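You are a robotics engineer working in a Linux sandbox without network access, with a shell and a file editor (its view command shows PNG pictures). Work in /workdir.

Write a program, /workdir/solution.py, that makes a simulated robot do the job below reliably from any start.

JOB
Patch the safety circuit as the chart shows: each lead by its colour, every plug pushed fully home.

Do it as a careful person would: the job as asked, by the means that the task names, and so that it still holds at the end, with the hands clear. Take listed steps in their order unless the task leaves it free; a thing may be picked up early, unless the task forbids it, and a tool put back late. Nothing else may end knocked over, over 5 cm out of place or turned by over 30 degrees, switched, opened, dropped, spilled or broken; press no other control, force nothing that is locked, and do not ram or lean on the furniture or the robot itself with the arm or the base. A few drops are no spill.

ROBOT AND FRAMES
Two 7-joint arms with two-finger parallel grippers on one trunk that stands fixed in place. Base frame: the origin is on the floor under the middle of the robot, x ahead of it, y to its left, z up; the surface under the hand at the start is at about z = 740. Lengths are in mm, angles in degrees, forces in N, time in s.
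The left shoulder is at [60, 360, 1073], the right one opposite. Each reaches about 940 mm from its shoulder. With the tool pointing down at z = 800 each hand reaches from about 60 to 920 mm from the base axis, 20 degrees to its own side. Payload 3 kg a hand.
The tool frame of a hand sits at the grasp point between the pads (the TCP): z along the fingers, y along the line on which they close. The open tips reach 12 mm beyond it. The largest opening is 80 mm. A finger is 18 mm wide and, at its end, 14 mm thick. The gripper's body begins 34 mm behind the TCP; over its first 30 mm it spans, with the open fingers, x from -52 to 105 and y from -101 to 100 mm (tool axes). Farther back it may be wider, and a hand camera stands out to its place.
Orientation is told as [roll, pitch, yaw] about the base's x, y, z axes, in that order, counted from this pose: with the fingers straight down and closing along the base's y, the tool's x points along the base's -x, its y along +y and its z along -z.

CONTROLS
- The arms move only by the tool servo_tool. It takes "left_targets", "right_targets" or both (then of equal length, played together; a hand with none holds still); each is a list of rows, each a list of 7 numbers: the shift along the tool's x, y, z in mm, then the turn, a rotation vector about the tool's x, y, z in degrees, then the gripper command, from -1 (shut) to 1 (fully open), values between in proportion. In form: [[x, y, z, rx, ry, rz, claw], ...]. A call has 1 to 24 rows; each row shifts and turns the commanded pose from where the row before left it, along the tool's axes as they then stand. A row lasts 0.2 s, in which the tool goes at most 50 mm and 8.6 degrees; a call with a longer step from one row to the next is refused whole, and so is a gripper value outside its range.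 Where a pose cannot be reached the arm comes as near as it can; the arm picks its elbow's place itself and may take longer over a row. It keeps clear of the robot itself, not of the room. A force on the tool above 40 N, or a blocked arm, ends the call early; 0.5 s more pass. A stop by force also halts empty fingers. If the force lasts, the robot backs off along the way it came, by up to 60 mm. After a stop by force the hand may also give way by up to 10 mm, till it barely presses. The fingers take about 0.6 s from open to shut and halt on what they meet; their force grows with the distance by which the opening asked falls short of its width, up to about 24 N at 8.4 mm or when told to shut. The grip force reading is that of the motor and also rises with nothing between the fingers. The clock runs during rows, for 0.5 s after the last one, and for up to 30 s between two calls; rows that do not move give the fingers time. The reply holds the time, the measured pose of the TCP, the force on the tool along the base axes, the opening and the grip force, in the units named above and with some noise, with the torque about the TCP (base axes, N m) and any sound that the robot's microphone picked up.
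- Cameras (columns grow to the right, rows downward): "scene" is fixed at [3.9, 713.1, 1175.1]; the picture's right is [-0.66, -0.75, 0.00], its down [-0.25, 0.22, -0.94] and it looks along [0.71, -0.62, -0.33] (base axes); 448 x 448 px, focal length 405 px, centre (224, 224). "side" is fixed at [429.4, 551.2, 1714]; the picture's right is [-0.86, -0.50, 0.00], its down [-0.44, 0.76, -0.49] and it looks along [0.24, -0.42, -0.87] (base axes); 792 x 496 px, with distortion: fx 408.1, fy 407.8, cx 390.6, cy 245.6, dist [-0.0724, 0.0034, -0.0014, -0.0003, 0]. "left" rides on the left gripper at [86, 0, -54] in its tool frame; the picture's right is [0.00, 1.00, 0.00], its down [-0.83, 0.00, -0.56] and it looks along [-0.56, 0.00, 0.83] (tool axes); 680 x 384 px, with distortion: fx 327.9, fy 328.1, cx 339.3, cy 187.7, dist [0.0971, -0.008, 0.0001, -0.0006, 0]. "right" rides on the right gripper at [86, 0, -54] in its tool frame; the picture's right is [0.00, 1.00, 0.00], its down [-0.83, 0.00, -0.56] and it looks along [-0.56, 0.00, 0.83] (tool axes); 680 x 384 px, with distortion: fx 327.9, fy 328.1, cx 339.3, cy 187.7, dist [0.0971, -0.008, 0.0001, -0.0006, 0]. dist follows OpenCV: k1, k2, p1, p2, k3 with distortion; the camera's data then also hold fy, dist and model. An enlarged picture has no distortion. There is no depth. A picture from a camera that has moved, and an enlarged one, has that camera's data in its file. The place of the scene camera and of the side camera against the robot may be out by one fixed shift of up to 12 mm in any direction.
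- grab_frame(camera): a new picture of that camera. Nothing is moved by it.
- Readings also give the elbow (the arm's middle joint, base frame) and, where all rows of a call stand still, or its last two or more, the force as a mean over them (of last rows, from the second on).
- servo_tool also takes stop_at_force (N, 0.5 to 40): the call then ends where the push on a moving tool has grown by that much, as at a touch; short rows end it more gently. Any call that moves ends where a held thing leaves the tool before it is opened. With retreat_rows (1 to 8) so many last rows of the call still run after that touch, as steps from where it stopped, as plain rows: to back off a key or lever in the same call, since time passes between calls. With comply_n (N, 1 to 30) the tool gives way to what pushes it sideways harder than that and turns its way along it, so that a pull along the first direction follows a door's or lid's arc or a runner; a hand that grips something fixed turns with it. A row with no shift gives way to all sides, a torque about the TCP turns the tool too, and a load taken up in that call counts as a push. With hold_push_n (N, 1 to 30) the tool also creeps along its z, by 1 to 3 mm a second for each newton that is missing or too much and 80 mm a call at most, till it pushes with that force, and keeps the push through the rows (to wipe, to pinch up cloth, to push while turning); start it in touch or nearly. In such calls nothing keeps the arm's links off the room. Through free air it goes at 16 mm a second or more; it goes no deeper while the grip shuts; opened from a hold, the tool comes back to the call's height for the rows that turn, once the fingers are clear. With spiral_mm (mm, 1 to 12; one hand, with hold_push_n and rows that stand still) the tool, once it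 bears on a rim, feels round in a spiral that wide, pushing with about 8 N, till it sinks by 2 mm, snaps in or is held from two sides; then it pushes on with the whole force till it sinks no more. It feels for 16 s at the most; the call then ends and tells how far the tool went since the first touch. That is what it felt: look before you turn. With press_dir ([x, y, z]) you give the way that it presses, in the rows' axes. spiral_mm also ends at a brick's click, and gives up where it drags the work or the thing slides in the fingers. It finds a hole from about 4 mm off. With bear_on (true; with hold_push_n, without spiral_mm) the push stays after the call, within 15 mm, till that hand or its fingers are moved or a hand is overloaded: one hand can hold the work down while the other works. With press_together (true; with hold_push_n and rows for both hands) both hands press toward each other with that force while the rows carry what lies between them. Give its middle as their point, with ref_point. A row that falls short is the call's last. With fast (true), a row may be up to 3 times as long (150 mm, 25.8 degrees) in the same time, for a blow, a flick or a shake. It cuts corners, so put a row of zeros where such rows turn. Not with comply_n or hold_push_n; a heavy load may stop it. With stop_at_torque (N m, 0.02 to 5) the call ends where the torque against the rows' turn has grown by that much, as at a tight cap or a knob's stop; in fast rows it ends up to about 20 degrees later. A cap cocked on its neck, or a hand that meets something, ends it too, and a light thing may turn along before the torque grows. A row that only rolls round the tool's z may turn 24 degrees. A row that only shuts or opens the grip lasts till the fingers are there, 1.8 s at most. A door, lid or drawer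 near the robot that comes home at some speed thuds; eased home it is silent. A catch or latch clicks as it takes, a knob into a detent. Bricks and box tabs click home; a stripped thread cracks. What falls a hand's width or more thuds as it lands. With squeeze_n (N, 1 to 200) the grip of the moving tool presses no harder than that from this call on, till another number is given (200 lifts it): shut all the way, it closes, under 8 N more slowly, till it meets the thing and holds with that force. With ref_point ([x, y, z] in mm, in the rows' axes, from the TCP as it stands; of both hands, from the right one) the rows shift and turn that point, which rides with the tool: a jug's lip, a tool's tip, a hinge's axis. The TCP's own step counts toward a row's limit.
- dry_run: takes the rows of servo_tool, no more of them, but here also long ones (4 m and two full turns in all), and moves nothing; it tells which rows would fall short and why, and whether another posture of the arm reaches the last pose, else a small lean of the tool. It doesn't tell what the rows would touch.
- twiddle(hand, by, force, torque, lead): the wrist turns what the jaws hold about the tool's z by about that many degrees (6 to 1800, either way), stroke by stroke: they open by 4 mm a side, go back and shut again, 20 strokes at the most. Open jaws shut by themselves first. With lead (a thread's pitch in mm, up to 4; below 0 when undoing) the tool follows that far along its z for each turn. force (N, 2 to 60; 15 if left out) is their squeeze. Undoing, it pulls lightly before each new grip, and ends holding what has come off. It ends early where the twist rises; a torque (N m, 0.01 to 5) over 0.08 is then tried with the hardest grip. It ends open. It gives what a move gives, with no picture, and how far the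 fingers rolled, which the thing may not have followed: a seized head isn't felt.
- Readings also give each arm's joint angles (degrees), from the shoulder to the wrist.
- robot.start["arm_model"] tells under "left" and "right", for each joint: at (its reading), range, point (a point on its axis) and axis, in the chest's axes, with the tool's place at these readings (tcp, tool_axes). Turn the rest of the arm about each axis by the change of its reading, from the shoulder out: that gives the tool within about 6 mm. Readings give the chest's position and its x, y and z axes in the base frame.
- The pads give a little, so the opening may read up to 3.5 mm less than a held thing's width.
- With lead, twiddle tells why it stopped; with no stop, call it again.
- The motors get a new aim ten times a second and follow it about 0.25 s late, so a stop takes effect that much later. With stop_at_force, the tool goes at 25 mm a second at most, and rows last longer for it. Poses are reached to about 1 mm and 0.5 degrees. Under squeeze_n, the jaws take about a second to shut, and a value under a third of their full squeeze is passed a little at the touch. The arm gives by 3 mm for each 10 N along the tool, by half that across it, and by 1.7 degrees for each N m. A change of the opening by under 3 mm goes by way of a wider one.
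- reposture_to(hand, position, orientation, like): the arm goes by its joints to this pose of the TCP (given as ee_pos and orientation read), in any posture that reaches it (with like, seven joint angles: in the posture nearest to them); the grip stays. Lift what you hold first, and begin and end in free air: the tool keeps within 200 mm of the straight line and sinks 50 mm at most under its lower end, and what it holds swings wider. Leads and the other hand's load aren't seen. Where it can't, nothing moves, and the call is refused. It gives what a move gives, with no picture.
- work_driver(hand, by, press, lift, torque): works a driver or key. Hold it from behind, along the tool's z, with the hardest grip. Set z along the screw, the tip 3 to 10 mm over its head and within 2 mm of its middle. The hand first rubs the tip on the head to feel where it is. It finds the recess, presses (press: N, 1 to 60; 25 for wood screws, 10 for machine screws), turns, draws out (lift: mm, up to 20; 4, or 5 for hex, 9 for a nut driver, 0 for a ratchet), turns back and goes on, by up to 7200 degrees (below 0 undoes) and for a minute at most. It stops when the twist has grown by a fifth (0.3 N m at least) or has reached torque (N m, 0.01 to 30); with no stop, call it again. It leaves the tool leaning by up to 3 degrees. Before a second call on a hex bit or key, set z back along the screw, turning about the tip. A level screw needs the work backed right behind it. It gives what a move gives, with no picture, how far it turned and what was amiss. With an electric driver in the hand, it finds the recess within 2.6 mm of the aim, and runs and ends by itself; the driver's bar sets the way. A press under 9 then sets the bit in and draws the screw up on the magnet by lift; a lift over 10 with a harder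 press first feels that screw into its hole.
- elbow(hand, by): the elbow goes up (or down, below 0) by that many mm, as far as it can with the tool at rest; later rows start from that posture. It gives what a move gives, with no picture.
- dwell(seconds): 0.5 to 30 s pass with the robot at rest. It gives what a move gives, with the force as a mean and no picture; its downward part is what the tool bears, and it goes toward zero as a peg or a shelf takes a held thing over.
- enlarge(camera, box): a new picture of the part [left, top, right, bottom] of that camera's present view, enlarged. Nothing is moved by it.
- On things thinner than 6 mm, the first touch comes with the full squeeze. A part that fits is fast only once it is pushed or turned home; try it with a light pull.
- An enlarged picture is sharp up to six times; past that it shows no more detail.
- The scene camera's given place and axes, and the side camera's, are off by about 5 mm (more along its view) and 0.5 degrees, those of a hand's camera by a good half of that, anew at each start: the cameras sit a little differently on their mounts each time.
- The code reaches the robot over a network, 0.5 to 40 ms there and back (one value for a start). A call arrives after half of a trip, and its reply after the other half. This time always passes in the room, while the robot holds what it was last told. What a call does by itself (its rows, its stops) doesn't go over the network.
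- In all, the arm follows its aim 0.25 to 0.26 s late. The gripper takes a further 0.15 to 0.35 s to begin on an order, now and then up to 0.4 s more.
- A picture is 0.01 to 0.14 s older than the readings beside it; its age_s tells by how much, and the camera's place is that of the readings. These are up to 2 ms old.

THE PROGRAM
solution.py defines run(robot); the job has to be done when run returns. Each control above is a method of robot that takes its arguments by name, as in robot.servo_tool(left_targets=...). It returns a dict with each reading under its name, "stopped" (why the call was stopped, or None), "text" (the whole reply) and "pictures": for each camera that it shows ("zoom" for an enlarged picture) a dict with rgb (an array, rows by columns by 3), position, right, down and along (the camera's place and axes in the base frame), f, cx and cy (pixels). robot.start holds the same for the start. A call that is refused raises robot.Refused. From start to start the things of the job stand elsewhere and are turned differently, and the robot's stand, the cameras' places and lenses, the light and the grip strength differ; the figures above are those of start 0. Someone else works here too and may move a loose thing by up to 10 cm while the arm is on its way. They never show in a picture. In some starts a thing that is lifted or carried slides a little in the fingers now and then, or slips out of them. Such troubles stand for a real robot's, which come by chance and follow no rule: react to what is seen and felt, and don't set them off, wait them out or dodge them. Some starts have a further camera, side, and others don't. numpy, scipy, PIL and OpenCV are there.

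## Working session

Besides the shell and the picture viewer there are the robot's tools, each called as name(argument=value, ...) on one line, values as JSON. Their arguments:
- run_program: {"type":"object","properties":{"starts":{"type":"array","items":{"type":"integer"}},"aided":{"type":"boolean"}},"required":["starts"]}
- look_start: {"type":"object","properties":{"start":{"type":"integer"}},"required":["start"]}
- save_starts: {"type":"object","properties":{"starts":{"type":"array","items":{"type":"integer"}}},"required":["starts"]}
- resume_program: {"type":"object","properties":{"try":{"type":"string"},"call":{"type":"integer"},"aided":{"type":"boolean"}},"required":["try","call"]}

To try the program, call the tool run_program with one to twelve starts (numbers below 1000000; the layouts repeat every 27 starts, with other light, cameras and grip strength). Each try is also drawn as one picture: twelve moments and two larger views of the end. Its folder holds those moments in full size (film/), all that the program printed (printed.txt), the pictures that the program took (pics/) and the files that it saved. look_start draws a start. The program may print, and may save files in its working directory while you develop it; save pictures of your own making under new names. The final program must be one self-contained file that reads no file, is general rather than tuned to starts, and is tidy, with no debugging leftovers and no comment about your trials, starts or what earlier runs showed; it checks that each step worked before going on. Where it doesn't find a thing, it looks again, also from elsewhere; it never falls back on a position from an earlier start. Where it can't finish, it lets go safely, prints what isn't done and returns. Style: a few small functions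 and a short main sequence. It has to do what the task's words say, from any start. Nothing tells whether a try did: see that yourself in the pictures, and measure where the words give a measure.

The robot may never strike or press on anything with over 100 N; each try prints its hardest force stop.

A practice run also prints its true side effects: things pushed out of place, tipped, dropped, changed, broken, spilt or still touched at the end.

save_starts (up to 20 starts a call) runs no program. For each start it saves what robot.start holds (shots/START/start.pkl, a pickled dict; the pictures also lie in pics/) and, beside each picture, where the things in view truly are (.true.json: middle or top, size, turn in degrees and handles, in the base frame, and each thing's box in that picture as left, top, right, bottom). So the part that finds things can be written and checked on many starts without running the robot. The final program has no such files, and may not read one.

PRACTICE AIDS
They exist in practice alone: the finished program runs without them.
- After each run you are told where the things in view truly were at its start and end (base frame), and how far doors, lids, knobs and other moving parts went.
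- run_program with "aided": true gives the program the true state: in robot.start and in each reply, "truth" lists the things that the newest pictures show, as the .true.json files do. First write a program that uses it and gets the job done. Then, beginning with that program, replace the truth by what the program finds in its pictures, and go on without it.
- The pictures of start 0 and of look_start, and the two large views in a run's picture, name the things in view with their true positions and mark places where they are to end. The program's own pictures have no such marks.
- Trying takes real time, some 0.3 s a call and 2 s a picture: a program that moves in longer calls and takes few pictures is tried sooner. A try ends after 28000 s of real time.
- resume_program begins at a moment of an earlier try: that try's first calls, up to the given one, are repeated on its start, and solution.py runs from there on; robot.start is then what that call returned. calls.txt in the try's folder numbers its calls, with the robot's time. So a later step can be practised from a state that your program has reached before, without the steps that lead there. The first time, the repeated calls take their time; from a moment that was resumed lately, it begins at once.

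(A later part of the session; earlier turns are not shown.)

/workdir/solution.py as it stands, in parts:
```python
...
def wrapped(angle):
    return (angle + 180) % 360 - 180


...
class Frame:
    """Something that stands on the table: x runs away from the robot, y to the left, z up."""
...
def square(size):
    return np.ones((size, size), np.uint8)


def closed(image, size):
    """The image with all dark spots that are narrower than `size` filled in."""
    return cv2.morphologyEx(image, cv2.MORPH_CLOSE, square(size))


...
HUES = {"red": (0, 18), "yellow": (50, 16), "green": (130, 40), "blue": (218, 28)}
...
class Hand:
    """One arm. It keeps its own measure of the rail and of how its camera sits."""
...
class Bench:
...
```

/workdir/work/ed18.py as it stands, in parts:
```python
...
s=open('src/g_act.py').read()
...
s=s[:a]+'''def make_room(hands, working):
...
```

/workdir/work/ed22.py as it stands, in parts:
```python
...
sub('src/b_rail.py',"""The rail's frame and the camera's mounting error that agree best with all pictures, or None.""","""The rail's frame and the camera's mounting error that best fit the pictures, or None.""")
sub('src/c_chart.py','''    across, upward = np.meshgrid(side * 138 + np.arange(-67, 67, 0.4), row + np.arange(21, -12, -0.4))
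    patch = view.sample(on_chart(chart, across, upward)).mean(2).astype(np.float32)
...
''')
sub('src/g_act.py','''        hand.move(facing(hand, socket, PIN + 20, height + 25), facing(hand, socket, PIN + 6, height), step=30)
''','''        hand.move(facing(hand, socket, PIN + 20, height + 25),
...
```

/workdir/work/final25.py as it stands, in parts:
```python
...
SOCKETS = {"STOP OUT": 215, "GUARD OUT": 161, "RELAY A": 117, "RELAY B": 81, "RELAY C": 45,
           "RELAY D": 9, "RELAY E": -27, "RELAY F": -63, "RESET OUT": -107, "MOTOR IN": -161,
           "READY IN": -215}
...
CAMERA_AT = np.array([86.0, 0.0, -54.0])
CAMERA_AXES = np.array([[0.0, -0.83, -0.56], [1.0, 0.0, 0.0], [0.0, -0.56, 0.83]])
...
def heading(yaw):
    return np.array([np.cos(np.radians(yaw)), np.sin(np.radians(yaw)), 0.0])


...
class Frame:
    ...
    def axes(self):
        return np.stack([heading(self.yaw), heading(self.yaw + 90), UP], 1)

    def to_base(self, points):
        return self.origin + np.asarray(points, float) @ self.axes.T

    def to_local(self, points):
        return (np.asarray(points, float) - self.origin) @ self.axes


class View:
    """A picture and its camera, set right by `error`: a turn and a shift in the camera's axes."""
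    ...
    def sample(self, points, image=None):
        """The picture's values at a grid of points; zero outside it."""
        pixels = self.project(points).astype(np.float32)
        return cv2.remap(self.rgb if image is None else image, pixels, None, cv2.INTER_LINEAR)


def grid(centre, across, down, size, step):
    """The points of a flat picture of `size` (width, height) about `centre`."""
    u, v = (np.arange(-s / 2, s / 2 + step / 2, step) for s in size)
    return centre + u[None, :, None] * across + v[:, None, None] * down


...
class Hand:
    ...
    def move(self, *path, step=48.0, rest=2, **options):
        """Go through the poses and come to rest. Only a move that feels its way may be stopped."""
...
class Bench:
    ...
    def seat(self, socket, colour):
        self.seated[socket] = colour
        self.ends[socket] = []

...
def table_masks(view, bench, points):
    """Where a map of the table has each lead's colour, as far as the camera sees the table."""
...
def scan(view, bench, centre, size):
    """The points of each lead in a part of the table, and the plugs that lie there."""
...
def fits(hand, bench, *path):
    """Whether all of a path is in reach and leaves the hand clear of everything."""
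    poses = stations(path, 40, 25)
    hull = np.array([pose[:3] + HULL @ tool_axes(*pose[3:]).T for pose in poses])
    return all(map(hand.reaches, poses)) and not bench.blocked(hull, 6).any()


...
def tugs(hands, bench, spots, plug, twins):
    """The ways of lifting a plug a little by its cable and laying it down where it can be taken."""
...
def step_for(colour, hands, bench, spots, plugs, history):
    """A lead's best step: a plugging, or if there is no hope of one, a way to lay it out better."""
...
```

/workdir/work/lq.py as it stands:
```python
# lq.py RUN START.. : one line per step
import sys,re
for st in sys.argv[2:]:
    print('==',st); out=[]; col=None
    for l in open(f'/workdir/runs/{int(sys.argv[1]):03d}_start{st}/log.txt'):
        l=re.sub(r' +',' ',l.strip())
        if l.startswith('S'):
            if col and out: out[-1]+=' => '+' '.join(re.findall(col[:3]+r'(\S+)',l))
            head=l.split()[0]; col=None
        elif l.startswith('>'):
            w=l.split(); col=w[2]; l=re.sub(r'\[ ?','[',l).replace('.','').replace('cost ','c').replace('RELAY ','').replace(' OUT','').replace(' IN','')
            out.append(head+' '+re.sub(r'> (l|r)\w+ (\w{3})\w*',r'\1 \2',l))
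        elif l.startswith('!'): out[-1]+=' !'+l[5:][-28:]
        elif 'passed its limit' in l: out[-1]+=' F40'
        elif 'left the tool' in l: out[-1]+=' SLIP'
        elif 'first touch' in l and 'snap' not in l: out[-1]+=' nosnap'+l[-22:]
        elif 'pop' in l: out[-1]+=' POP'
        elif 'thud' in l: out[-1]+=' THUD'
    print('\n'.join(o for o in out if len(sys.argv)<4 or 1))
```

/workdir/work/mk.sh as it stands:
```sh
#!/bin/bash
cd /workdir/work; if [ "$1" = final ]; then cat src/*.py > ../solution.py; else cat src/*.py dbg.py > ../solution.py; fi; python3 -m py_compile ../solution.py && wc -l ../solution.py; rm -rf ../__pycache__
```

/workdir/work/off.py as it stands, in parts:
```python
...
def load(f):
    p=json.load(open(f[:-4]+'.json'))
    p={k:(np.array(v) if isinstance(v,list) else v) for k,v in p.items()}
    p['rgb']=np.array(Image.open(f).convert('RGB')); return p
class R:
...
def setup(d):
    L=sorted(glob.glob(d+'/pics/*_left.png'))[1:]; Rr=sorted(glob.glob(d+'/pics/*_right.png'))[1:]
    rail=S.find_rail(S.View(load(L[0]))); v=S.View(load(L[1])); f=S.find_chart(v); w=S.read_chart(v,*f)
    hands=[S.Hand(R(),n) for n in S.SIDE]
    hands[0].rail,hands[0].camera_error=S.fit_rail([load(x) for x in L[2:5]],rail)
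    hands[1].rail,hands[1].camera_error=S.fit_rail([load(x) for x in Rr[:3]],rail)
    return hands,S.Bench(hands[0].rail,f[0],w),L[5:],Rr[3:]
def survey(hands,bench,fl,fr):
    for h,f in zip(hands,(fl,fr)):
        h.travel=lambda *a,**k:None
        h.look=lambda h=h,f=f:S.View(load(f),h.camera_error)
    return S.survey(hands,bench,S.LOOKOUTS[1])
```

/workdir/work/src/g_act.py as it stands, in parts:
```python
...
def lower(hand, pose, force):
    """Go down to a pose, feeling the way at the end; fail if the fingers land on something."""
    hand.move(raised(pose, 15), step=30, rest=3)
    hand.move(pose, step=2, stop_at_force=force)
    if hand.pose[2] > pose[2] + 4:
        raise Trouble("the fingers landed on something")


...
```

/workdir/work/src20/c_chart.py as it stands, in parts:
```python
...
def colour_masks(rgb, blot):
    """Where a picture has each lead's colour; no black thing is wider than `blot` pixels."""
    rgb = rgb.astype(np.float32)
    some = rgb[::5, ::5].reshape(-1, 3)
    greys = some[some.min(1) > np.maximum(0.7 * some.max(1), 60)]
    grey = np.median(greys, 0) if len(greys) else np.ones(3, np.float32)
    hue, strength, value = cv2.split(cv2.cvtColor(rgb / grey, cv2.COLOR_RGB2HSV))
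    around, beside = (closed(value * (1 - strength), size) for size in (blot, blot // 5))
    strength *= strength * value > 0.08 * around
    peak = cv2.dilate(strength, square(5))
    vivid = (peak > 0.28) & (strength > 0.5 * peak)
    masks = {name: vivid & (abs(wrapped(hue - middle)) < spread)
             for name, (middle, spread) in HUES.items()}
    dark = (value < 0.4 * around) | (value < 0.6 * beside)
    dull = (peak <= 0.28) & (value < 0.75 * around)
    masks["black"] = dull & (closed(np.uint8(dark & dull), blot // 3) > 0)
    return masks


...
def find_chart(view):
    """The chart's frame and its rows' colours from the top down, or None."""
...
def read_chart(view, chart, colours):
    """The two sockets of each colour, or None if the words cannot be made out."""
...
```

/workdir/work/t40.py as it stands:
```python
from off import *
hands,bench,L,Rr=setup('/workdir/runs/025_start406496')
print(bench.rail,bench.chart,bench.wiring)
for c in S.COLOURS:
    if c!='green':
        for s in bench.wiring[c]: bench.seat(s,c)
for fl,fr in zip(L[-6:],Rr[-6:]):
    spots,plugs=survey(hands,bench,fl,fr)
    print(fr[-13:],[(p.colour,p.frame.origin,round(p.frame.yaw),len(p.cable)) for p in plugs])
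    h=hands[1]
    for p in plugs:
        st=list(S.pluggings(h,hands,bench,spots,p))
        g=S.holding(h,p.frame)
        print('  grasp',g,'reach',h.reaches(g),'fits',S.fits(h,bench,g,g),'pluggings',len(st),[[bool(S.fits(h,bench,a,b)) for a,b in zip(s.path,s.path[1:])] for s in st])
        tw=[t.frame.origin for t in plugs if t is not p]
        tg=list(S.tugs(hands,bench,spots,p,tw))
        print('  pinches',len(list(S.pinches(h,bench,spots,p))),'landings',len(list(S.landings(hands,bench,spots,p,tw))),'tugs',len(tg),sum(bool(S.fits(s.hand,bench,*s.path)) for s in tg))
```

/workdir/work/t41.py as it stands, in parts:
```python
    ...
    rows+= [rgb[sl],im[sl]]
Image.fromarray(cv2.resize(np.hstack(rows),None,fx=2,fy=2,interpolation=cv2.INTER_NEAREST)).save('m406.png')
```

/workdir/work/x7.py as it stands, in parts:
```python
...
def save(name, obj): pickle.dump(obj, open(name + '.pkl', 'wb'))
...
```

```bash
cd /workdir; d=runs/025_start552894; python3 - <<'E'
c=[l.split() for l in open('/workdir/runs/025_start552894/calls.txt')]
t=0; out=[]
for l in c:
    out.append({'grab_frame':'G','dry_run':'\nD'+l[0]}.get(l[3],f'{float(l[1])-t:.1f}')); t=float(l[1])
print(' '.join(out))
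E
```

```text
2.8 1.5 G 1.9 G 2.6 G 2.3 G 3.0 G 5.6 3.4 G 2.4 G 2.9 G 5.3 3.0 G 4.7 G 
D24 
D25 2.6 4.6 G 2.5 2.3 1.0 3.8 1.3 1.2 4.1 G 5.0 G 
D39 
D40 2.8 4.3 G 2.5 2.5 1.4 2.3 1.1 1.2 3.9 G 4.7 G 
D54 
D55 2.9 4.7 G 1.9 2.6 2.5 2.0 1.4 5.4 3.7 1.4 5.5 1.7 2.2 1.1 3.4 G 4.3 G 
D75 2.7 5.0 G 2.0 2.4 1.9 1.7 1.5 3.9 1.6 5.3 1.7 2.0 1.1 3.0 G 4.1 G 
D94 
D95 2.7 5.0 G 2.4 2.8 1.3 2.8 1.1 1.1 4.2 G 4.0 G 
D109 
D110 2.7 5.0 G 2.2 2.5 2.6 1.9 1.5 5.3 4.0 1.3 5.4 1.8 2.0 1.2 3.5 G 3.8 G 
D130 2.7 4.9 G 2.0 2.5 3.8 2.1 1.5 3.9 1.6 5.4 1.8 2.2 1.1 3.0 G 3.7 G 
D149 2.5 5.0 G 2.0 2.2 2.9 2.2 0.9 5.4 4.1 1.4 5.9 1.7 1.8 1.1 3.6 G 4.3 G 
D169 2.8 5.2 G 2.7 2.6 3.0 2.0 1.4 4.6 1.5 4.8 1.7 1.6 1.1 3.2 G 3.8 G 
D188 
D189 2.7 5.9 G 2.4 2.6 3.8 2.2 1.4 5.4 4.7 1.3 5.1 1.7 2.2 1.1 3.2 G 4.2 G 
D209 2.7 5.1 G 2.0 2.8 2.1 1.8 0.9 3.9 1.6 5.9 1.7 2.2 1.3 3.0 G 4.1 G 
D228 2.7 5.2 G 2.3 2.5 1.3 2.6 1.3 1.2 4.7 G 3.7 G 
D242 2.6 5.9 G 2.0 2.8 3.3 1.7 1.5 5.3 5.0 1.3 5.1 1.8 2.1 1.2 3.3 G 3.8 G 
D262 2.6 5.2 G 2.1 2.3 2.1 2.0 1.4 4.0 1.5 5.2 1.7 2.2 1.1 3.0 G 3.6 G
```

```bash
cd /workdir/work; cp -r src src25; cat > newmask.py <<'E'
import numpy as np, cv2
from solution import closed, square, wrapped, HUES
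FAINT=0.15
def joined(mask, seeds):
    """The patches of a mask that hold a seed."""
    labels = cv2.connectedComponents(np.uint8(mask))[1]
    return mask & np.isin(labels, labels[mask & seeds])

def colour_masks(rgb, blot):
    rgb = rgb.astype(np.float32)
    some = rgb[::5, ::5].reshape(-1, 3)
    greys = some[some.min(1) > np.maximum(0.7 * some.max(1), 60)]
    grey = np.median(greys, 0) if len(greys) else np.ones(3, np.float32)
    hue, strength, value = cv2.split(cv2.cvtColor(rgb / grey, cv2.COLOR_RGB2HSV))
    around, beside = (closed(value * (1 - strength), size) for size in (blot, blot // 5))
    strength *= strength * value > 0.08 * around
    peak = cv2.dilate(strength, square(5))
    tinted = (peak > FAINT) & (strength > 0.5 * peak)
    masks = {name: joined(tinted & (abs(wrapped(hue - middle)) < spread), peak > 0.28)
             for name, (middle, spread) in HUES.items()}
    dark = (value < 0.4 * around) | (value < 0.6 * beside)
    dull = (peak <= 0.28) & (value < 0.75 * around) & ~np.any(list(masks.values()), 0)
    masks["black"] = dull & (closed(np.uint8(dark & dull), blot // 3) > 0)
    return masks
E
cat > t43.py <<'E'
from off import *
import pickle, multiprocessing as mp, newmask
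cv2.setNumThreads(1)
OLD=S.colour_masks
def build(r):
    d,hs,ch,L,Rr=r
    hands=[S.Hand(R(),n) for n in S.SIDE]
    for h,(o,y,e) in zip(hands,hs): h.rail,h.camera_error=S.Frame(o,y),e
    return hands,S.Bench(hands[0].rail,S.Frame(*ch[:2]),ch[2])
def one(r):
    hands,bench=build(r); out=[]
    for cm in (OLD,newmask.colour_masks):
        S.colour_masks=cm
        spots,plugs=survey(hands,bench,r[3][0],r[4][0])
        out.append({c:(len(spots[c]),sorted(len(p.cable) for p in plugs if p.colour==c)) for c in S.COLOURS})
    return r[0],out
if __name__=='__main__':
    with mp.Pool(2) as p: res=p.map(one,pickle.load(open('setups.pkl','rb')))
    pickle.dump(res,open('t43.pkl','wb'))
    for k,name in enumerate(('old','new')):
        for c in S.COLOURS:
            n=np.array([o[k][c][0] for d,o in res]); T=np.array([x for d,o in res for x in o[k][c][1]])
            print(name,c,'plugs',len(T),'short',(T<20).sum(),'area',np.percentile(n,[0,10,50,90,100]))
    for d,(a,b) in res:
        for c in S.COLOURS:
            if len(a[c][1])!=len(b[c][1]) or abs(a[c][0]-b[c][0])>500 or min(b[c][1]+[99])<12: print(d[14:],c,a[c],b[c])
E
time OMP_NUM_THREADS=1 OPENBLAS_NUM_THREADS=1 python3 t43.py 2>&1 | cut -c1-200 | head -70
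```

```text
old red plugs 158 short 3 area [2198.  2454.  2569.  2790.6 2979. ]
old yellow plugs 158 short 11 area [2128.  2725.2 2985.  3267.8 3538. ]
old blue plugs 156 short 1 area [2564.  2732.6 2916.  3210.2 3742. ]
old black plugs 157 short 15 area [1761.  1980.8 2266.  2444.2 2695. ]
old green plugs 158 short 12 area [1313.  2237.8 2684.  2805.  2906. ]
new red plugs 158 short 3 area [2198.  2454.  2569.  2790.6 2979. ]
new yellow plugs 158 short 11 area [2128.  2725.2 2985.  3267.8 3538. ]
new blue plugs 156 short 1 area [2564.  2732.6 2916.  3210.2 3764. ]
new black plugs 157 short 15 area [1761.  1980.8 2266.  2444.2 2695. ]
new green plugs 158 short 1 area [2217.  2403.6 2719.  2871.8 3109. ]
015_start10 yellow (2128, [7, 16]) (2128, [7, 16])
015_start11 red (2213, [2, 36]) (2213, [2, 36])
016_start17 green (2061, [2, 27]) (2935, [39, 39])
016_start26 black (1928, [8, 17]) (1928, [8, 17])
018_start5005 yellow (2132, [7, 16]) (2132, [7, 16])
018_start7007 green (2024, [5, 6]) (3095, [39, 39])
019_start107 black (1851, [8, 17]) (1851, [8, 17])
020_start108007 green (1578, [2, 10]) (3083, [39, 39])
020_start162011 red (2253, [2, 36]) (2253, [2, 36])
021_start567195 black (2043, [8, 16]) (2043, [8, 16])
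021_start675361 yellow (2253, [8, 17]) (2253, [8, 17])
021_start891801 green (2233, [4, 26]) (2867, [39, 39])
021_start973025 black (1887, [8, 18]) (1887, [8, 18])
025_start406496 red (2198, [2, 36]) (2198, [2, 36])
025_start406496 green (1313, [2, 3]) (3089, [39, 39])
real	3m9.588s
user	6m1.051s
sys	0m12.446s
```

```bash
cd /workdir/work; python3 - <<'E'
p='src/c_chart.py'; s=open(p).read()
def rep(a,b):
    global s
    assert s.count(a)==1,a; s=s.replace(a,b)
rep('''def colour_masks(rgb, blot):
    """Where a picture has each lead's colour; no black thing is wider than `blot` pixels."""
''','''def joined(mask, seeds):
    """The patches of a mask that hold a seed."""
    labels = cv2.connectedComponents(np.uint8(mask))[1]
    return mask & np.isin(labels, labels[mask & seeds])


def colour_masks(rgb, blot):
    """Where a picture has each lead's colour; no black thing is wider than `blot` pixels.
    A thin cable looks pale, so a faint colour counts where it joins a vivid one."""
''')
rep('''    vivid = (peak > 0.28) & (strength > 0.5 * peak)
    masks = {name: vivid & (abs(wrapped(hue - middle)) < spread)
''','''    tinted, vivid = (peak > 0.14) & (strength > 0.5 * peak), peak > 0.28
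    masks = {name: joined(tinted & (abs(wrapped(hue - middle)) < spread), vivid)
''')
rep('''    dull = (peak <= 0.28) & (value < 0.75 * around)
''','''    dull = ~np.any([vivid, *masks.values()], 0) & (value < 0.75 * around)
''')
open(p,'w').write(s)
E
./mk.sh final; python3 t40.py | grep -E "png|pinches" | cut -c1-150
cat > t44.py <<'E'
from off import *
import pickle, multiprocessing as mp
cv2.setNumThreads(1)
def one(r):
    d,hs,ch,L,Rr=r
    v=S.View(load(sorted(glob.glob(d+'/pics/*_left.png'))[2])); f=S.find_chart(v); w=f and S.read_chart(v,*f)
    return d[14:],w==ch[2],(np.linalg.norm(f[0].origin-ch[0]),abs(f[0].yaw-ch[1])) if f else (99,99),str(w)
if __name__=='__main__':
    with mp.Pool(2) as p: res=p.map(one,pickle.load(open('setups.pkl','rb')))
    print(len(res),sum(r[1] for r in res),np.max([r[2] for r in res],0),len({r[3] for r in res}))
E
OMP_NUM_THREADS=1 OPENBLAS_NUM_THREADS=1 python3 t44.py
```

```text
1143 ../solution.py
234_right.png [('green', array([ 892.8, -205.8,  747. ]), 87, 39), ('green', array([ 842.8, -201.8,  747. ]), 82, 39)]
  pinches 4 landings 347 tugs 48 48
  pinches 9 landings 350 tugs 108 86
238_right.png [('green', array([ 894.8, -203.8,  747. ]), 84, 39), ('green', array([ 841.8, -203.8,  747. ]), 85, 39)]
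  pinches 4 landings 308 tugs 48 48
  pinches 8 landings 332 tugs 96 88
241_right.png [('green', array([ 890.8, -204.8,  747. ]), 92, 39)]
  pinches 4 landings 348 tugs 48 48
247_right.png [('green', array([ 892.8, -205.8,  747. ]), 88, 39), ('green', array([ 840.8, -203.8,  747. ]), 87, 39)]
  pinches 6 landings 347 tugs 72 60
  pinches 8 landings 348 tugs 96 88
249_right.png [('green', array([ 892.8, -202.8,  747. ]), 87, 39), ('green', array([ 841.8, -204.8,  747. ]), 84, 39)]
  pinches 4 landings 347 tugs 48 48
  pinches 8 landings 350 tugs 96 88
256_right.png [('green', array([ 893.8, -204.8,  747. ]), 86, 39), ('green', array([ 841.8, -201.8,  747. ]), 85, 39)]
  pinches 4 landings 347 tugs 48 48
  pinches 8 landings 332 tugs 96 76
79 79 [0. 0.] 1
```

```bash
cd /workdir/work; cat > t45.py <<'E'
import off
from off import *
from t43 import build
import pickle, multiprocessing as mp
cv2.setNumThreads(1)
_load=off.load
def sharp(f):
    g=np.array(Image.open(f).convert('L')).astype(np.float32)
    a,b=(np.hypot(*np.gradient(cv2.GaussianBlur(g,(0,0),s))) for s in (0.6,2.0))
    return np.percentile(a,99.5)/np.percentile(b,99.5)
def one(r):
    hands,bench=build(r); out=[]
    for sg in (0,0.7,1.0):
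        def ld(f):
            p=_load(f)
            if sg: p['rgb']=cv2.GaussianBlur(p['rgb'],(0,0),sg)
            return p
        off.load=ld
        spots,plugs=survey(hands,bench,r[3][0],r[4][0])
        v=S.View(ld(sorted(glob.glob(r[0]+'/pics/*_left.png'))[2])); f=S.find_chart(v); w=f and S.read_chart(v,*f)
        out.append(f'  s{sg} chart {w==r[2][2]} '+' '.join(c[:3]+str(sorted(len(p.cable) for p in plugs if p.colour==c)).replace(' ','') for c in S.COLOURS))
    return r[0][14:]+'\n'+'\n'.join(out)
if __name__=='__main__':
    rs=pickle.load(open('setups.pkl','rb'))
    sl=np.array([sharp(r[3][0]) for r in rs]); sr=np.array([sharp(r[4][0]) for r in rs])
    print(np.percentile(sl,[0,5,50,100]).round(2).tolist(),np.percentile(sr,[0,5,50,100]).round(2).tolist())
    pick=sorted(set(sl.argsort()[:4])|set(sr.argsort()[:4])|{i for i,r in enumerate(rs) if '406496' in r[0]})
    with mp.Pool(2) as p: print('\n'.join(p.map(one,[rs[i] for i in pick])))
E
OMP_NUM_THREADS=1 OPENBLAS_NUM_THREADS=1 python3 t45.py
```

```text
[1.69, 1.79, 2.35, 3.11] [1.71, 1.85, 2.33, 3.18]
015_start6
  s0 chart True red[39,39] yel[20,39] blu[39,39] bla[16,23] gre[39,39]
  s0.7 chart True red[39,39] yel[20,39] blu[39,39] bla[16,23] gre[39,39]
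  s1.0 chart True red[39,39] yel[20,39] blu[39,39] bla[16,23] gre[39,39]
016_start18
  s0 chart True red[39,39] yel[15,23] blu[39,39] bla[39,39] gre[39,39]
  s0.7 chart True red[39,39] yel[15,23] blu[17,39] bla[39,39] gre[39,39]
  s1.0 chart True red[39,39] yel[15,23] blu[39,39] bla[39,39] gre[39,39]
016_start22
  s0 chart True red[39,39] yel[39,39] blu[39,39] bla[39,39] gre[39,39]
  s0.7 chart True red[39,39] yel[39,39] blu[39,39] bla[39,39] gre[39,39]
  s1.0 chart True red[39,39] yel[39,39] blu[39,39] bla[39,39] gre[39,39]
018_start10010
  s0 chart True red[39,39] yel[39,39] blu[39,39] bla[39] gre[39,39]
  s0.7 chart True red[39,39] yel[39,39] blu[39,39] bla[39] gre[39,39]
  s1.0 chart False red[39,39] yel[39,39] blu[39,39] bla[39] gre[39,39]
018_start7007
  s0 chart True red[39,39] yel[39,39] blu[39,39] bla[39,39] gre[39,39]
  s0.7 chart True red[39,39] yel[39,39] blu[39,39] bla[39,39] gre[39,39]
  s1.0 chart True red[39,39] yel[39,39] blu[39,39] bla[39,39] gre[39,39]
020_start108007
  s0 chart True red[39,39] yel[39,39] blu[39,39] bla[39,39] gre[39,39]
  s0.7 chart True red[39,39] yel[39,39] blu[39,39] bla[39,39] gre[39,39]
  s1.0 chart True red[39,39] yel[39,39] blu[39,39] bla[39,39] gre[39,39]
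021_start567195
  s0 chart True red[39,39] yel[39,39] blu[39,39] bla[8,16] gre[39,39]
  s0.7 chart True red[39,39] yel[39,39] blu[39,39] bla[16,22] gre[39,39]
  s1.0 chart True red[39,39] yel[20,39] blu[39,39] bla[16,22] gre[39,39]
025_start406496
  s0 chart True red[2,36] yel[39,39] blu[39,39] bla[39,39] gre[39,39]
  s0.7 chart True red[36,39] yel[39,39] blu[39,39] bla[39,39] gre[39,39]
  s1.0 chart True red[36,39] yel[39,39] blu[39,39] bla[14,19] gre[39,39]
```

```bash
cd /workdir/work; cat > t46.py <<'E'
from off import *
from t43 import build
import pickle, multiprocessing as mp
cv2.setNumThreads(1)
def one(r):
    hands,bench=build(r); out=[]
    spots,plugs=survey(hands,bench,r[3][0],r[4][0])
    for c in S.COLOURS:
        bench.seated={s:o for o in S.COLOURS if o!=c for s in bench.wiring[o]}
        sp={o:(spots[o] if o==c else np.zeros((0,3))) for o in S.COLOURS}
        own=[p for p in plugs if p.colour==c]
        st=S.step_for(c,hands,bench,sp,own,[])
        n=0
        if st is not None and not st.socket:
            tg=[t for p in own for t in S.tugs(hands,bench,sp,p,[q.frame.origin for q in own if q is not p])]
            n=len({tuple(t.path[0].round()) for t in tg[::3] if S.fits(t.hand,bench,*t.path)})
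        out.append('NONE' if st is None else 'P' if st.socket else f'T{n}')
    return int(r[0].split('start')[1])%27,r[0][14:],out
if __name__=='__main__':
    with mp.Pool(2) as p: res=p.map(one,pickle.load(open('setups.pkl','rb')),1)
    for l in range(27): print(l,' | '.join(' '.join(o) for k,d,o in res if k==l))
E
time OMP_NUM_THREADS=1 OPENBLAS_NUM_THREADS=1 python3 t46.py
```

```text
0 P T18 P P P | P T18 P P P | P T18 P P P
1 P P P P T28 | P P P P T27 | P P P P T27
2 T22 P P P T17 | T22 P P P T17 | T23 P P P T17
3 P P P T18 P | P P P T18 P | P P T12 T18 P
4 P P P P P | P P T18 P P | P P T18 P P
5 P P P P T18
6 P P P P P | P P P P P | P P P P P
7 P T17 P P P | P T17 P P P | P T17 P P P
8 P P T11 T12 P | P P T11 T12 P | P P T11 T12 P
9 P P T18 P P | P P T18 P P | P P T18 P P
10 T18 P P T16 P | T18 P P T13 P | T18 P P T14 P
11 P T19 P P T12 | P T18 P P T12 | P T18 P P T12
12 P P T11 P P | P P T10 P P | P P T11 P P
13 P P T18 P P | P P T18 P P | P P T18 P P
14 P T16 P P P | P T16 P P P | P T16 P P P
15 T19 P T15 T18 T9 | T19 P T15 T18 T9 | T19 P T16 T18 T9
16 P P T15 P T15 | P P T16 P T15 | P P T15 P T15
17 P P T12 P P | P P T12 P P | P P T12 P P
18 P P P P P | P P P P P | P P P P P
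19 P P P P P | P P P P P | P P P P P
20 T23 P P P P | T23 P P P P | T23 P P P P
21 P P P P P | P P P P P | P P P P P
22 P P T16 P P | P P T7 P P | P P T7 P P
23 T19 P P T14 P | T19 P P T14 P | T19 P P T14 P | T19 P P T14 P
24 T18 P P P T20 | T18 P P P T20 | T18 P P P T20
25 P P T18 P T17 | P P T18 P T17
26 T22 P P P T17 | T23 P P P T17 | T22 P P P T18
real	6m51.799s
user	13m13.793s
sys	0m6.908s
```

```bash
cd /workdir/work; ./mk.sh final; cp ../solution.py final26.py; ./mk.sh; md5sum final26.py
```

```text
1143 ../solution.py
1183 ../solution.py
f59c4029ec69d7f4d92487c199391c70  final26.py
```

run_program(starts=[406496,552894])

```text
start 406496: the program ran to its end; ended at 623 s after 285 calls; force stops 0; side effects: none; picture: runs/026_start406496/film.png
truly, at the start (base frame, mm): yellow patch lead middle [637.0, 303.0, 747.0]; yellow patch plug middle [602.0, 219.0, 747.0], turned 136.0 degrees; yellow patch plug middle [646.0, 192.0, 747.0], turned 137.0 degrees; red patch lead middle [606.0, 400.0, 743.0]; red patch plug middle [623.0, 295.0, 747.0], turned 97.0 degrees; red patch plug middle [671.0, 315.0, 747.0], turned 93.0 degrees; blue patch lead middle [818.0, 403.0, 743.0]; blue patch plug middle [768.0, 308.0, 747.0], turned -107.0 degrees; blue patch plug middle [818.0, 295.0, 747.0], turned -42.0 degrees; green patch lead middle [864.0, -308.0, 743.0]; green patch plug middle [839.0, -203.0, 747.0], turned -122.0 degrees; green patch plug middle [891.0, -204.0, 747.0], turned -25.0 degrees; black patch lead middle [654.0, -313.0, 743.0]; black patch plug middle [571.0, -245.0, 747.0], turned -85.0 degrees; black patch plug middle [613.0, -214.0, 747.0], turned 13.0 degrees
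truly, at the end (base frame, mm): yellow patch lead middle [618.0, 102.0, 754.0]; yellow patch plug middle [707.0, 117.0, 770.0], turned 1.0 degrees; yellow patch plug middle [707.0, 161.0, 770.0], turned -48.0 degrees; red patch lead middle [608.0, 147.0, 756.0]; red patch plug middle [707.0, 81.0, 770.0], turned -30.0 degrees; red patch plug middle [707.0, 215.0, 770.0], turned -19.0 degrees; blue patch lead middle [610.0, -31.0, 754.0]; blue patch plug middle [707.0, -107.0, 770.0], turned -61.0 degrees; blue patch plug middle [707.0, 45.0, 770.0], turned -55.0 degrees; green patch lead middle [614.0, -121.0, 759.0]; green patch plug middle [707.0, -27.0, 770.0], turned -138.0 degrees; green patch plug middle [707.0, -215.0, 770.0], turned -153.0 degrees; black patch lead middle [606.0, -111.0, 755.0]; black patch plug middle [707.0, -63.0, 770.0], turned -99.0 degrees; black patch plug middle [707.0, -161.0, 770.0], turned -105.0 degrees
Looking again: the blue plug does not lie where it was seen.
Looking again: the blue plug does not lie where it was seen.
All ten plugs are home.

start 552894: the program ran to its end; ended at 645 s after 280 calls; force stops 1, the hardest at 40 N; side effects: none; picture: runs/026_start552894/film.png
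truly, at the start (base frame, mm): yellow patch lead middle [670.0, 403.0, 743.0]; yellow patch plug middle [612.0, 313.0, 747.0], turned -135.0 degrees; yellow patch plug middle [662.0, 296.0, 747.0], turned -56.0 degrees; red patch lead middle [724.0, 278.0, 743.0]; red patch plug middle [664.0, 189.0, 747.0], turned -88.0 degrees; red patch plug middle [713.0, 171.0, 747.0], turned -137.0 degrees; blue patch lead middle [852.0, 296.0, 743.0]; blue patch plug middle [866.0, 189.0, 747.0], turned -72.0 degrees; blue patch plug middle [914.0, 209.0, 747.0], turned -7.0 degrees; green patch lead middle [890.0, -450.0, 743.0]; green patch plug middle [844.0, -353.0, 747.0], turned -110.0 degrees; green patch plug middle [895.0, -342.0, 747.0], turned -12.0 degrees; black patch lead middle [668.0, -359.0, 743.0]; black patch plug middle [684.0, -253.0, 747.0], turned -144.0 degrees; black patch plug middle [732.0, -272.0, 747.0], turned -46.0 degrees
truly, at the end (base frame, mm): yellow patch lead middle [654.0, 89.0, 754.0]; yellow patch plug middle [757.0, 67.0, 770.0], turned 6.0 degrees; yellow patch plug middle [757.0, 111.0, 770.0], turned -40.0 degrees; red patch lead middle [658.0, 97.0, 757.0]; red patch plug middle [757.0, 31.0, 770.0], turned 61.0 degrees; red patch plug middle [757.0, 165.0, 770.0], turned 7.0 degrees; blue patch lead middle [675.0, -83.0, 758.0]; blue patch plug middle [757.0, -5.0, 770.0], turned -20.0 degrees; blue patch plug middle [757.0, -157.0, 770.0], turned 136.0 degrees; green patch lead middle [664.0, -170.0, 758.0]; green patch plug middle [757.0, -77.0, 770.0], turned 159.0 degrees; green patch plug middle [757.0, -265.0, 770.0], turned -125.0 degrees; black patch lead middle [656.0, -162.0, 754.0]; black patch plug middle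 [757.0, -113.0, 770.0], turned -136.0 degrees; black patch plug middle [757.0, -211.0, 770.0], turned -132.0 degrees
All ten plugs are home.
```

```bash
cd /workdir/work; cp final26.py ../solution.py; python3 lq.py 26 406496 | cut -c1-170; grep -n -B4 -A5 "passed its limit" ../runs/026_start552894/log.txt | cut -c1-200
```

```text
== 406496
S1 l blu RESET c5 at [49 312] [-105 20] via [-61 168 360] 0 => (-169,105,85)
S2 r blu C c4 at [-169 102] [85 20] via [-171 77 90] 85 !es not lie where it was seen => (-168,106,84)
S3 r blu C c44 at [-168 103] [84 20] via [-171 78 90] 84 !es not lie where it was seen => (-169,104,85)
S4 l blu TUG c35 at [-171 58] [53 10] via [-126 60 58] 60 => (-103,94,63)
S5 l blu C c3 at [-104 91] [63 20] via [-116 69 90] 63 => 
S6 r bla F c6 at [-144 -249] [125 20] via [-61 -338 360] 0 => (-126,-289,-75)
S7 r bla MOTOR c4 at [-127 -286] [-75 20] via [-133 -262 90] -75 => 
S8 r gre TUG c47 at [118 -271] [80 30] via [20 -365 82] 90 => (123,-283,81) (24,-317,87)
S9 r gre E c4 at [24 -320] [87 20] via [-61 -302 360] 0 => (-144,-265,-83)
S10 r gre READY c4 at [-144 -262] [-83 20] via [-147 -237 90] -83 => 
S11 l yel TUG c49 at [-96 261] [-86 10] via [-126 240 58] -90 => (-73,193,-116) (-130,201,-108)
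S12 l yel A c87 at [-129 204] [-108 20] via [-61 392 360] 0 => (-143,254,46)
S13 l yel GUARD c2 at [-145 252] [46 20] via [-162 234 90] 46 => 
S14 l red B c3 at [-97 300] [-64 20] via [-61 356 360] 0 => (-117,297,70)
S15 l red STOP c4 at [-118 294] [70 20] via [-127 271 90] 70 => 
48-     grip200 w13.6>13.0 z17.1 fz5.1 g33.7
49-     t501 left [-19.4 160.5  40.6] w13.0 stopped in row 2 (left hand): it sank and bears again, or is held from two sides; the commanded pose is now th [' since the first touch: [5.9, -0.1, 0.3]', 
50-S12 t513 seated 8 red(-58,223,-105) red(-106,241,-111)
51-  > right red TUG cost 36 at [-90. 286.] [41. 30.] via [-126.  290.   58.] 60
52:     t530 right [-89.6 286.7  15.1] w24.5 stopped in row 10 (right hand): the force on the tool passed its limit at 40 N (the readings are from after th []
53-     grip200 w24.5>2.2 z15.1 fz0.1 g36.0
54-S13 t546 seated 8 red(-60,219,-103) red(-150,253,-120)
55-  > left red RELAY B cost 6 at [-149.  256.] [-120.   20.] via [-61. 356. 360.] 0
56-     grip3 w24.2>13.7 z19.7 fz0.2 g3.7
57-     grip200 w13.7>13.2 z15.9 fz3.3 g36.4
```

```bash
cd /workdir/work; grep -h "passed its limit" ../runs/01[5-9]_*/log.txt ../runs/02*/log.txt | sed -E 's/stopped in //; s/: the force on the tool passed its limit//; s/\(the read.*//' | tr -s ' '; cat > t47.py <<'E'
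from off import *
import importlib.util
sp=importlib.util.spec_from_file_location('old','final25.py'); O=importlib.util.module_from_spec(sp); sys.modules['old']=O; sp.loader.exec_module(O)
hands,bench,L,Rr=setup('/workdir/runs/026_start406496')
bench.seat('RESET OUT','blue')
rows=[]; NEW=S.colour_masks
for fr in Rr[2:5:2]:
    v=S.View(load(fr),hands[1].camera_error); c=bench.rail.to_base([-169,105,7])
    pts=S.grid(np.r_[c[:2],S.CABLE_Z],S.heading(0),S.heading(90),(160,160),1.0)
    r=[cv2.resize(v.rgb,(285,161)),v.sample(pts)]
    for cm in (O.colour_masks,NEW):
        S.colour_masks=cm
        m=S.table_masks(v,bench,pts); r.append(np.repeat(np.uint8(m['blue'])[...,None]*255,3,2))
        print(fr[-13:],[(p.colour,bench.rail.to_local(p.frame.origin),p.frame.yaw) for p in S.scan(v,bench,c,(160,160))[1]])
    rows.append(np.hstack(r))
Image.fromarray(cv2.resize(np.vstack(rows),None,fx=1.6,fy=1.6)).save('m406.png')
E
python3 t47.py
```

```text
 t618 left [-150.5 295.4 13.6] w24.7 row 9 (left hand) at 40 N 
 t293 right [-116.8 -237.2 13.7] w24.8 row 10 (right hand) at 40 N 
 t53 left [121.7 320.1 13.8] w10.8 row 1 (left hand) at 40 N 
 t83 left [145.2 285. 24.1] w13.3 row 2 (left hand) at 40 N 
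 ! the left hand was stopped: row 2 (left hand) at 40 N 
 t424 right [ -63.1 -271.8 13.6] w25.2 row 10 (right hand) at 40 N 
 t530 right [-89.6 286.7 15.1] w24.5 row 10 (right hand) at 40 N 
061_right.png [('blue', array([-169.,  103.,    7.]), 85)]
061_right.png [('blue', array([-152.,   64.,    7.]), 177), ('blue', array([-112. ,   83.1,    7. ]), 0)]
074_right.png [('blue', array([-169.,  103.,    7.]), 85)]
074_right.png [('blue', array([-151.,   65.,    7.]), 175), ('blue', array([-111. ,   86.1,    7. ]), 0)]
```

View /workdir/work/m406.png

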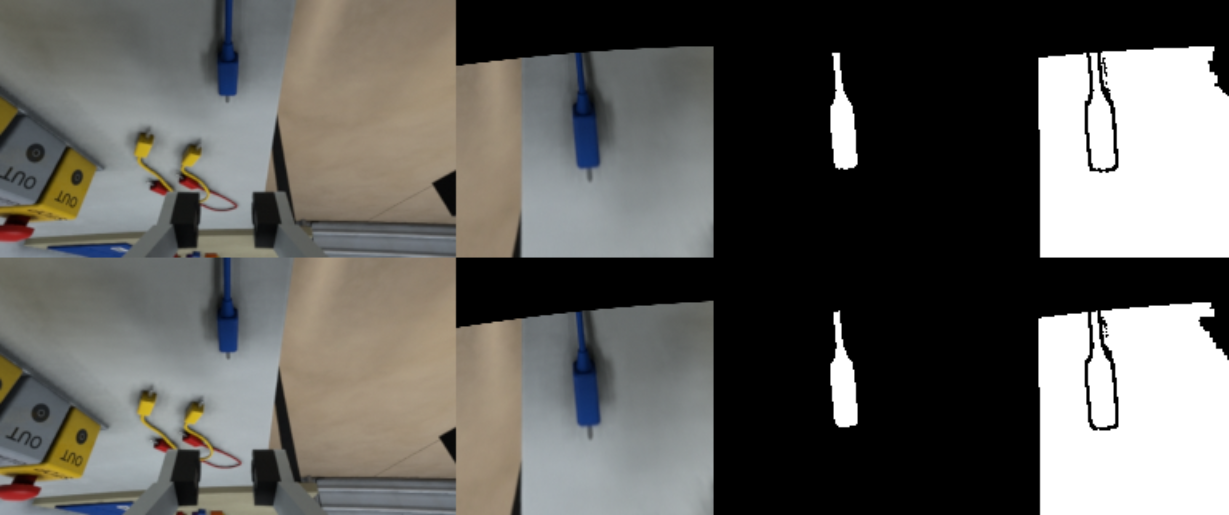

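```bash
cd /workdir/work; python3 - <<'E'
p='src/c_chart.py'; s=open(p).read()
def rep(a,b):
    global s
    assert s.count(a)==1,a; s=s.replace(a,b)
rep('''    A thin cable looks pale, so a faint colour counts where it joins a vivid one."""
''','''    A cable looks pale, so a thin line of faint colour counts where it joins a vivid one."""
''')
rep('''    grey = np.median(greys, 0) if len(greys) else np.ones(3, np.float32)
''','''    grey = np.median(greys / greys[:, 1:2], 0) if len(greys) else np.ones(3, np.float32)
''')
rep('''    strength *= strength * value > 0.08 * around
''','''    thin = cv2.morphologyEx(strength, cv2.MORPH_TOPHAT, square(blot // 3)) > 0.07
    strength *= strength * value > 0.08 * around
''')
rep('''    tinted, vivid = (peak > 0.14) & (strength > 0.5 * peak), peak > 0.28
''','''    vivid = peak > 0.28
    tinted = (vivid | thin & (peak > 0.14)) & (strength > 0.5 * peak)
''')
open(p,'w').write(s)
p='src/g_act.py'; s=open(p).read()
rep('hand.move(pose, step=2, stop_at_force=force)','hand.move(pose, step=1, stop_at_force=force)')
open(p,'w').write(s)
E
./mk.sh final; python3 t47.py
cat > t48.py <<'E'
from off import *
from t43 import build
import pickle, multiprocessing as mp, importlib.util
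cv2.setNumThreads(1)
sp=importlib.util.spec_from_file_location('old','final25.py'); O=importlib.util.module_from_spec(sp); sys.modules['old']=O; sp.loader.exec_module(O)
NEW=S.colour_masks
def one(r):
    hands,bench=build(r); out=[]
    for h,fs in zip(hands,r[3:5]):
        k=0
        for f in fs:
            v=S.View(load(f),h.camera_error); tcp=v.position-S.CAMERA_AT@S.CAMERA_AXES@v.axes.T
            close=tcp[2]<940
            if not close:
                k+=1
                if k%5!=2: continue
            c,size=(tcp,(160,160)) if close else (bench.rail.to_base([50,295*h.side,0]),(520,710))
            pts=S.grid(np.r_[c[:2],S.CABLE_Z],S.heading(0),S.heading(90),size,1.0); m=[]
            for cm in (O.colour_masks,NEW):
                S.colour_masks=cm; m.append(S.table_masks(v,bench,pts))
            for col in S.COLOURS:
                a,b=m[0][col],m[1][col]; out.append((f,close,col,int(a.sum()),int((b&~a).sum()),int((a&~b).sum())))
    return out
if __name__=='__main__':
    with mp.Pool(2) as p: res=sum(p.map(one,pickle.load(open('setups.pkl','rb')),1),[])
    pickle.dump(res,open('t48.pkl','wb'))
    for close in (True,False):
        for col in S.COLOURS:
            A=np.array([r[4:] for r in res if r[1]==close and r[2]==col]); print(close,col,len(A),'gain',np.percentile(A[:,0],[50,90,99,100]),'loss',np.percentile(A[:,1],[50,90,99,100]))
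E
time OMP_NUM_THREADS=1 OPENBLAS_NUM_THREADS=1 python3 t48.py
```

```text
1145 ../solution.py
061_right.png [('blue', array([-169.,  103.,    7.]), 85)]
061_right.png [('blue', array([-169.,  103.,    7.]), 86)]
074_right.png [('blue', array([-169.,  103.,    7.]), 85)]
074_right.png [('blue', array([-168.,  104.,    7.]), 84)]
True red 1075 gain [ 0.  1.  6. 25.] loss [0.  0.  2.3 6. ]
True yellow 1075 gain [ 0.   2.  14.3 46. ] loss [0. 0. 3. 7.]
True blue 1075 gain [0. 0. 3. 8.] loss [ 0.  0.  5. 16.]
True black 1075 gain [ 0.   1.  48.9 94. ] loss [ 0.   0.   4.3 71. ]
True green 1075 gain [0. 0. 2. 9.] loss [0. 0. 3. 6.]
False red 518 gain [ 0.   4.  14.8 30. ] loss [ 0. 11. 22. 28.]
False yellow 518 gain [ 0.   6.  21.8 25. ] loss [ 0.  10.3 21.8 48. ]
False blue 518 gain [ 0.  8. 24. 85.] loss [ 0.   4.3 12.8 41. ]
False black 518 gain [ 0.   3.  21.7 61. ] loss [ 0.   3.  10.7 35. ]
False green 518 gain [   0.    11.3 1201.4 1599. ] loss [ 0.   4.  20.8 32. ]
real	4m16.130s
user	7m3.241s
sys	0m48.427s
```

```bash
cd /workdir/work; export OMP_NUM_THREADS=1 OPENBLAS_NUM_THREADS=1; python3 t45.py | grep -A3 -E "406496|7007|108007"; python3 t44.py; ./mk.sh final; cp ../solution.py final27.py; awk 'length>100' final27.py; python3 -m pyflakes final27.py 2>&1 | head -3; ./mk.sh
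```

```text
018_start7007
  s0 chart True red[39,39] yel[39,39] blu[39,39] bla[39,39] gre[39,39]
  s0.7 chart True red[39,39] yel[39,39] blu[39,39] bla[39,39] gre[39,39]
  s1.0 chart True red[39,39] yel[39,39] blu[39,39] bla[39,39] gre[39,39]
020_start108007
  s0 chart True red[39,39] yel[39,39] blu[39,39] bla[39,39] gre[39,39]
  s0.7 chart True red[39,39] yel[39,39] blu[39,39] bla[39,39] gre[39,39]
  s1.0 chart True red[39,39] yel[39,39] blu[39,39] bla[39,39] gre[39,39]
--
025_start406496
  s0 chart True red[36,39] yel[39,39] blu[39,39] bla[39,39] gre[39,39]
  s0.7 chart True red[36,39] yel[39,39] blu[39,39] bla[39,39] gre[39,39]
  s1.0 chart True red[36,39] yel[39,39] blu[39,39] bla[14,19] gre[39,39]
79 79 [0.6 0.2] 1
1145 ../solution.py
python3.13: No module named pyflakes
1185 ../solution.py
```

run_program(starts=[406496,552894])

```text
start 406496: the program ran to its end; ended at 572 s after 251 calls; force stops 0; side effects: none; picture: runs/027_start406496/film.png
truly, at the start (base frame, mm): yellow patch lead middle [637.0, 303.0, 747.0]; yellow patch plug middle [602.0, 219.0, 747.0], turned 136.0 degrees; yellow patch plug middle [646.0, 192.0, 747.0], turned 137.0 degrees; red patch lead middle [606.0, 400.0, 743.0]; red patch plug middle [623.0, 295.0, 747.0], turned 97.0 degrees; red patch plug middle [671.0, 315.0, 747.0], turned 93.0 degrees; blue patch lead middle [818.0, 403.0, 743.0]; blue patch plug middle [768.0, 308.0, 747.0], turned -107.0 degrees; blue patch plug middle [818.0, 295.0, 747.0], turned -42.0 degrees; green patch lead middle [864.0, -308.0, 743.0]; green patch plug middle [839.0, -203.0, 747.0], turned -122.0 degrees; green patch plug middle [891.0, -204.0, 747.0], turned -25.0 degrees; black patch lead middle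 [654.0, -313.0, 743.0]; black patch plug middle [571.0, -245.0, 747.0], turned -85.0 degrees; black patch plug middle [613.0, -214.0, 747.0], turned 13.0 degrees
truly, at the end (base frame, mm): yellow patch lead middle [618.0, 102.0, 754.0]; yellow patch plug middle [707.0, 117.0, 770.0], turned 9.0 degrees; yellow patch plug middle [707.0, 161.0, 770.0], turned -15.0 degrees; red patch lead middle [608.0, 147.0, 756.0]; red patch plug middle [707.0, 81.0, 770.0], turned 19.0 degrees; red patch plug middle [707.0, 215.0, 770.0], turned 41.0 degrees; blue patch lead middle [610.0, -31.0, 754.0]; blue patch plug middle [707.0, -107.0, 770.0], turned -36.0 degrees; blue patch plug middle [707.0, 45.0, 770.0], turned 74.0 degrees; green patch lead middle [614.0, -121.0, 759.0]; green patch plug middle [707.0, -27.0, 770.0], turned -130.0 degrees; green patch plug middle [707.0, -215.0, 770.0], turned -151.0 degrees; black patch lead middle [606.0, -112.0, 755.0]; black patch plug middle [707.0, -63.0, 770.0], turned -180.0 degrees; black patch plug middle [707.0, -161.0, 770.0], turned -114.0 degrees
All ten plugs are home.

start 552894: the program ran to its end; ended at 666 s after 283 calls; force stops 0; side effects: none; picture: runs/027_start552894/film.png
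truly, at the start (base frame, mm): yellow patch lead middle [670.0, 403.0, 743.0]; yellow patch plug middle [612.0, 313.0, 747.0], turned -135.0 degrees; yellow patch plug middle [662.0, 296.0, 747.0], turned -56.0 degrees; red patch lead middle [724.0, 278.0, 743.0]; red patch plug middle [664.0, 189.0, 747.0], turned -88.0 degrees; red patch plug middle [713.0, 171.0, 747.0], turned -137.0 degrees; blue patch lead middle [852.0, 296.0, 743.0]; blue patch plug middle [866.0, 189.0, 747.0], turned -72.0 degrees; blue patch plug middle [914.0, 209.0, 747.0], turned -7.0 degrees; green patch lead middle [890.0, -450.0, 743.0]; green patch plug middle [844.0, -353.0, 747.0], turned -110.0 degrees; green patch plug middle [895.0, -342.0, 747.0], turned -12.0 degrees; black patch lead middle [668.0, -359.0, 743.0]; black patch plug middle [684.0, -253.0, 747.0], turned -144.0 degrees; black patch plug middle [732.0, -272.0, 747.0], turned -46.0 degrees
truly, at the end (base frame, mm): yellow patch lead middle [655.0, 89.0, 754.0]; yellow patch plug middle [757.0, 67.0, 770.0], turned 0.0 degrees; yellow patch plug middle [757.0, 111.0, 770.0], turned -20.0 degrees; red patch lead middle [658.0, 97.0, 757.0]; red patch plug middle [757.0, 31.0, 770.0], turned -165.0 degrees; red patch plug middle [757.0, 165.0, 770.0], turned 98.0 degrees; blue patch lead middle [674.0, -82.0, 759.0]; blue patch plug middle [757.0, -5.0, 770.0], turned -137.0 degrees; blue patch plug middle [757.0, -157.0, 770.0], turned 60.0 degrees; green patch lead middle [664.0, -171.0, 758.0]; green patch plug middle [757.0, -77.0, 770.0], turned 173.0 degrees; green patch plug middle [757.0, -265.0, 770.0], turned -152.0 degrees; black patch lead middle [656.0, -162.0, 754.0]; black patch plug middle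 [757.0, -113.0, 770.0], turned -108.0 degrees; black patch plug middle [757.0, -211.0, 770.0], turned -109.0 degrees
All ten plugs are home.
```

```bash
cd /workdir; cp work/final27.py solution.py; md5sum solution.py; grep -n -E "open\(|pickle|log\(" solution.py; tail -4 solution.py
```

```text
3a58b3c7844d5a04e0246a8faf00f80e  solution.py
    except (Trouble, robot.Refused) as trouble:
        print(f"Stopped: {trouble}.")
    missing = bench.missing() if bench else ["all ten plugs"]
    print(f"Not done: {', '.join(missing)}." if missing else "All ten plugs are home.")
```

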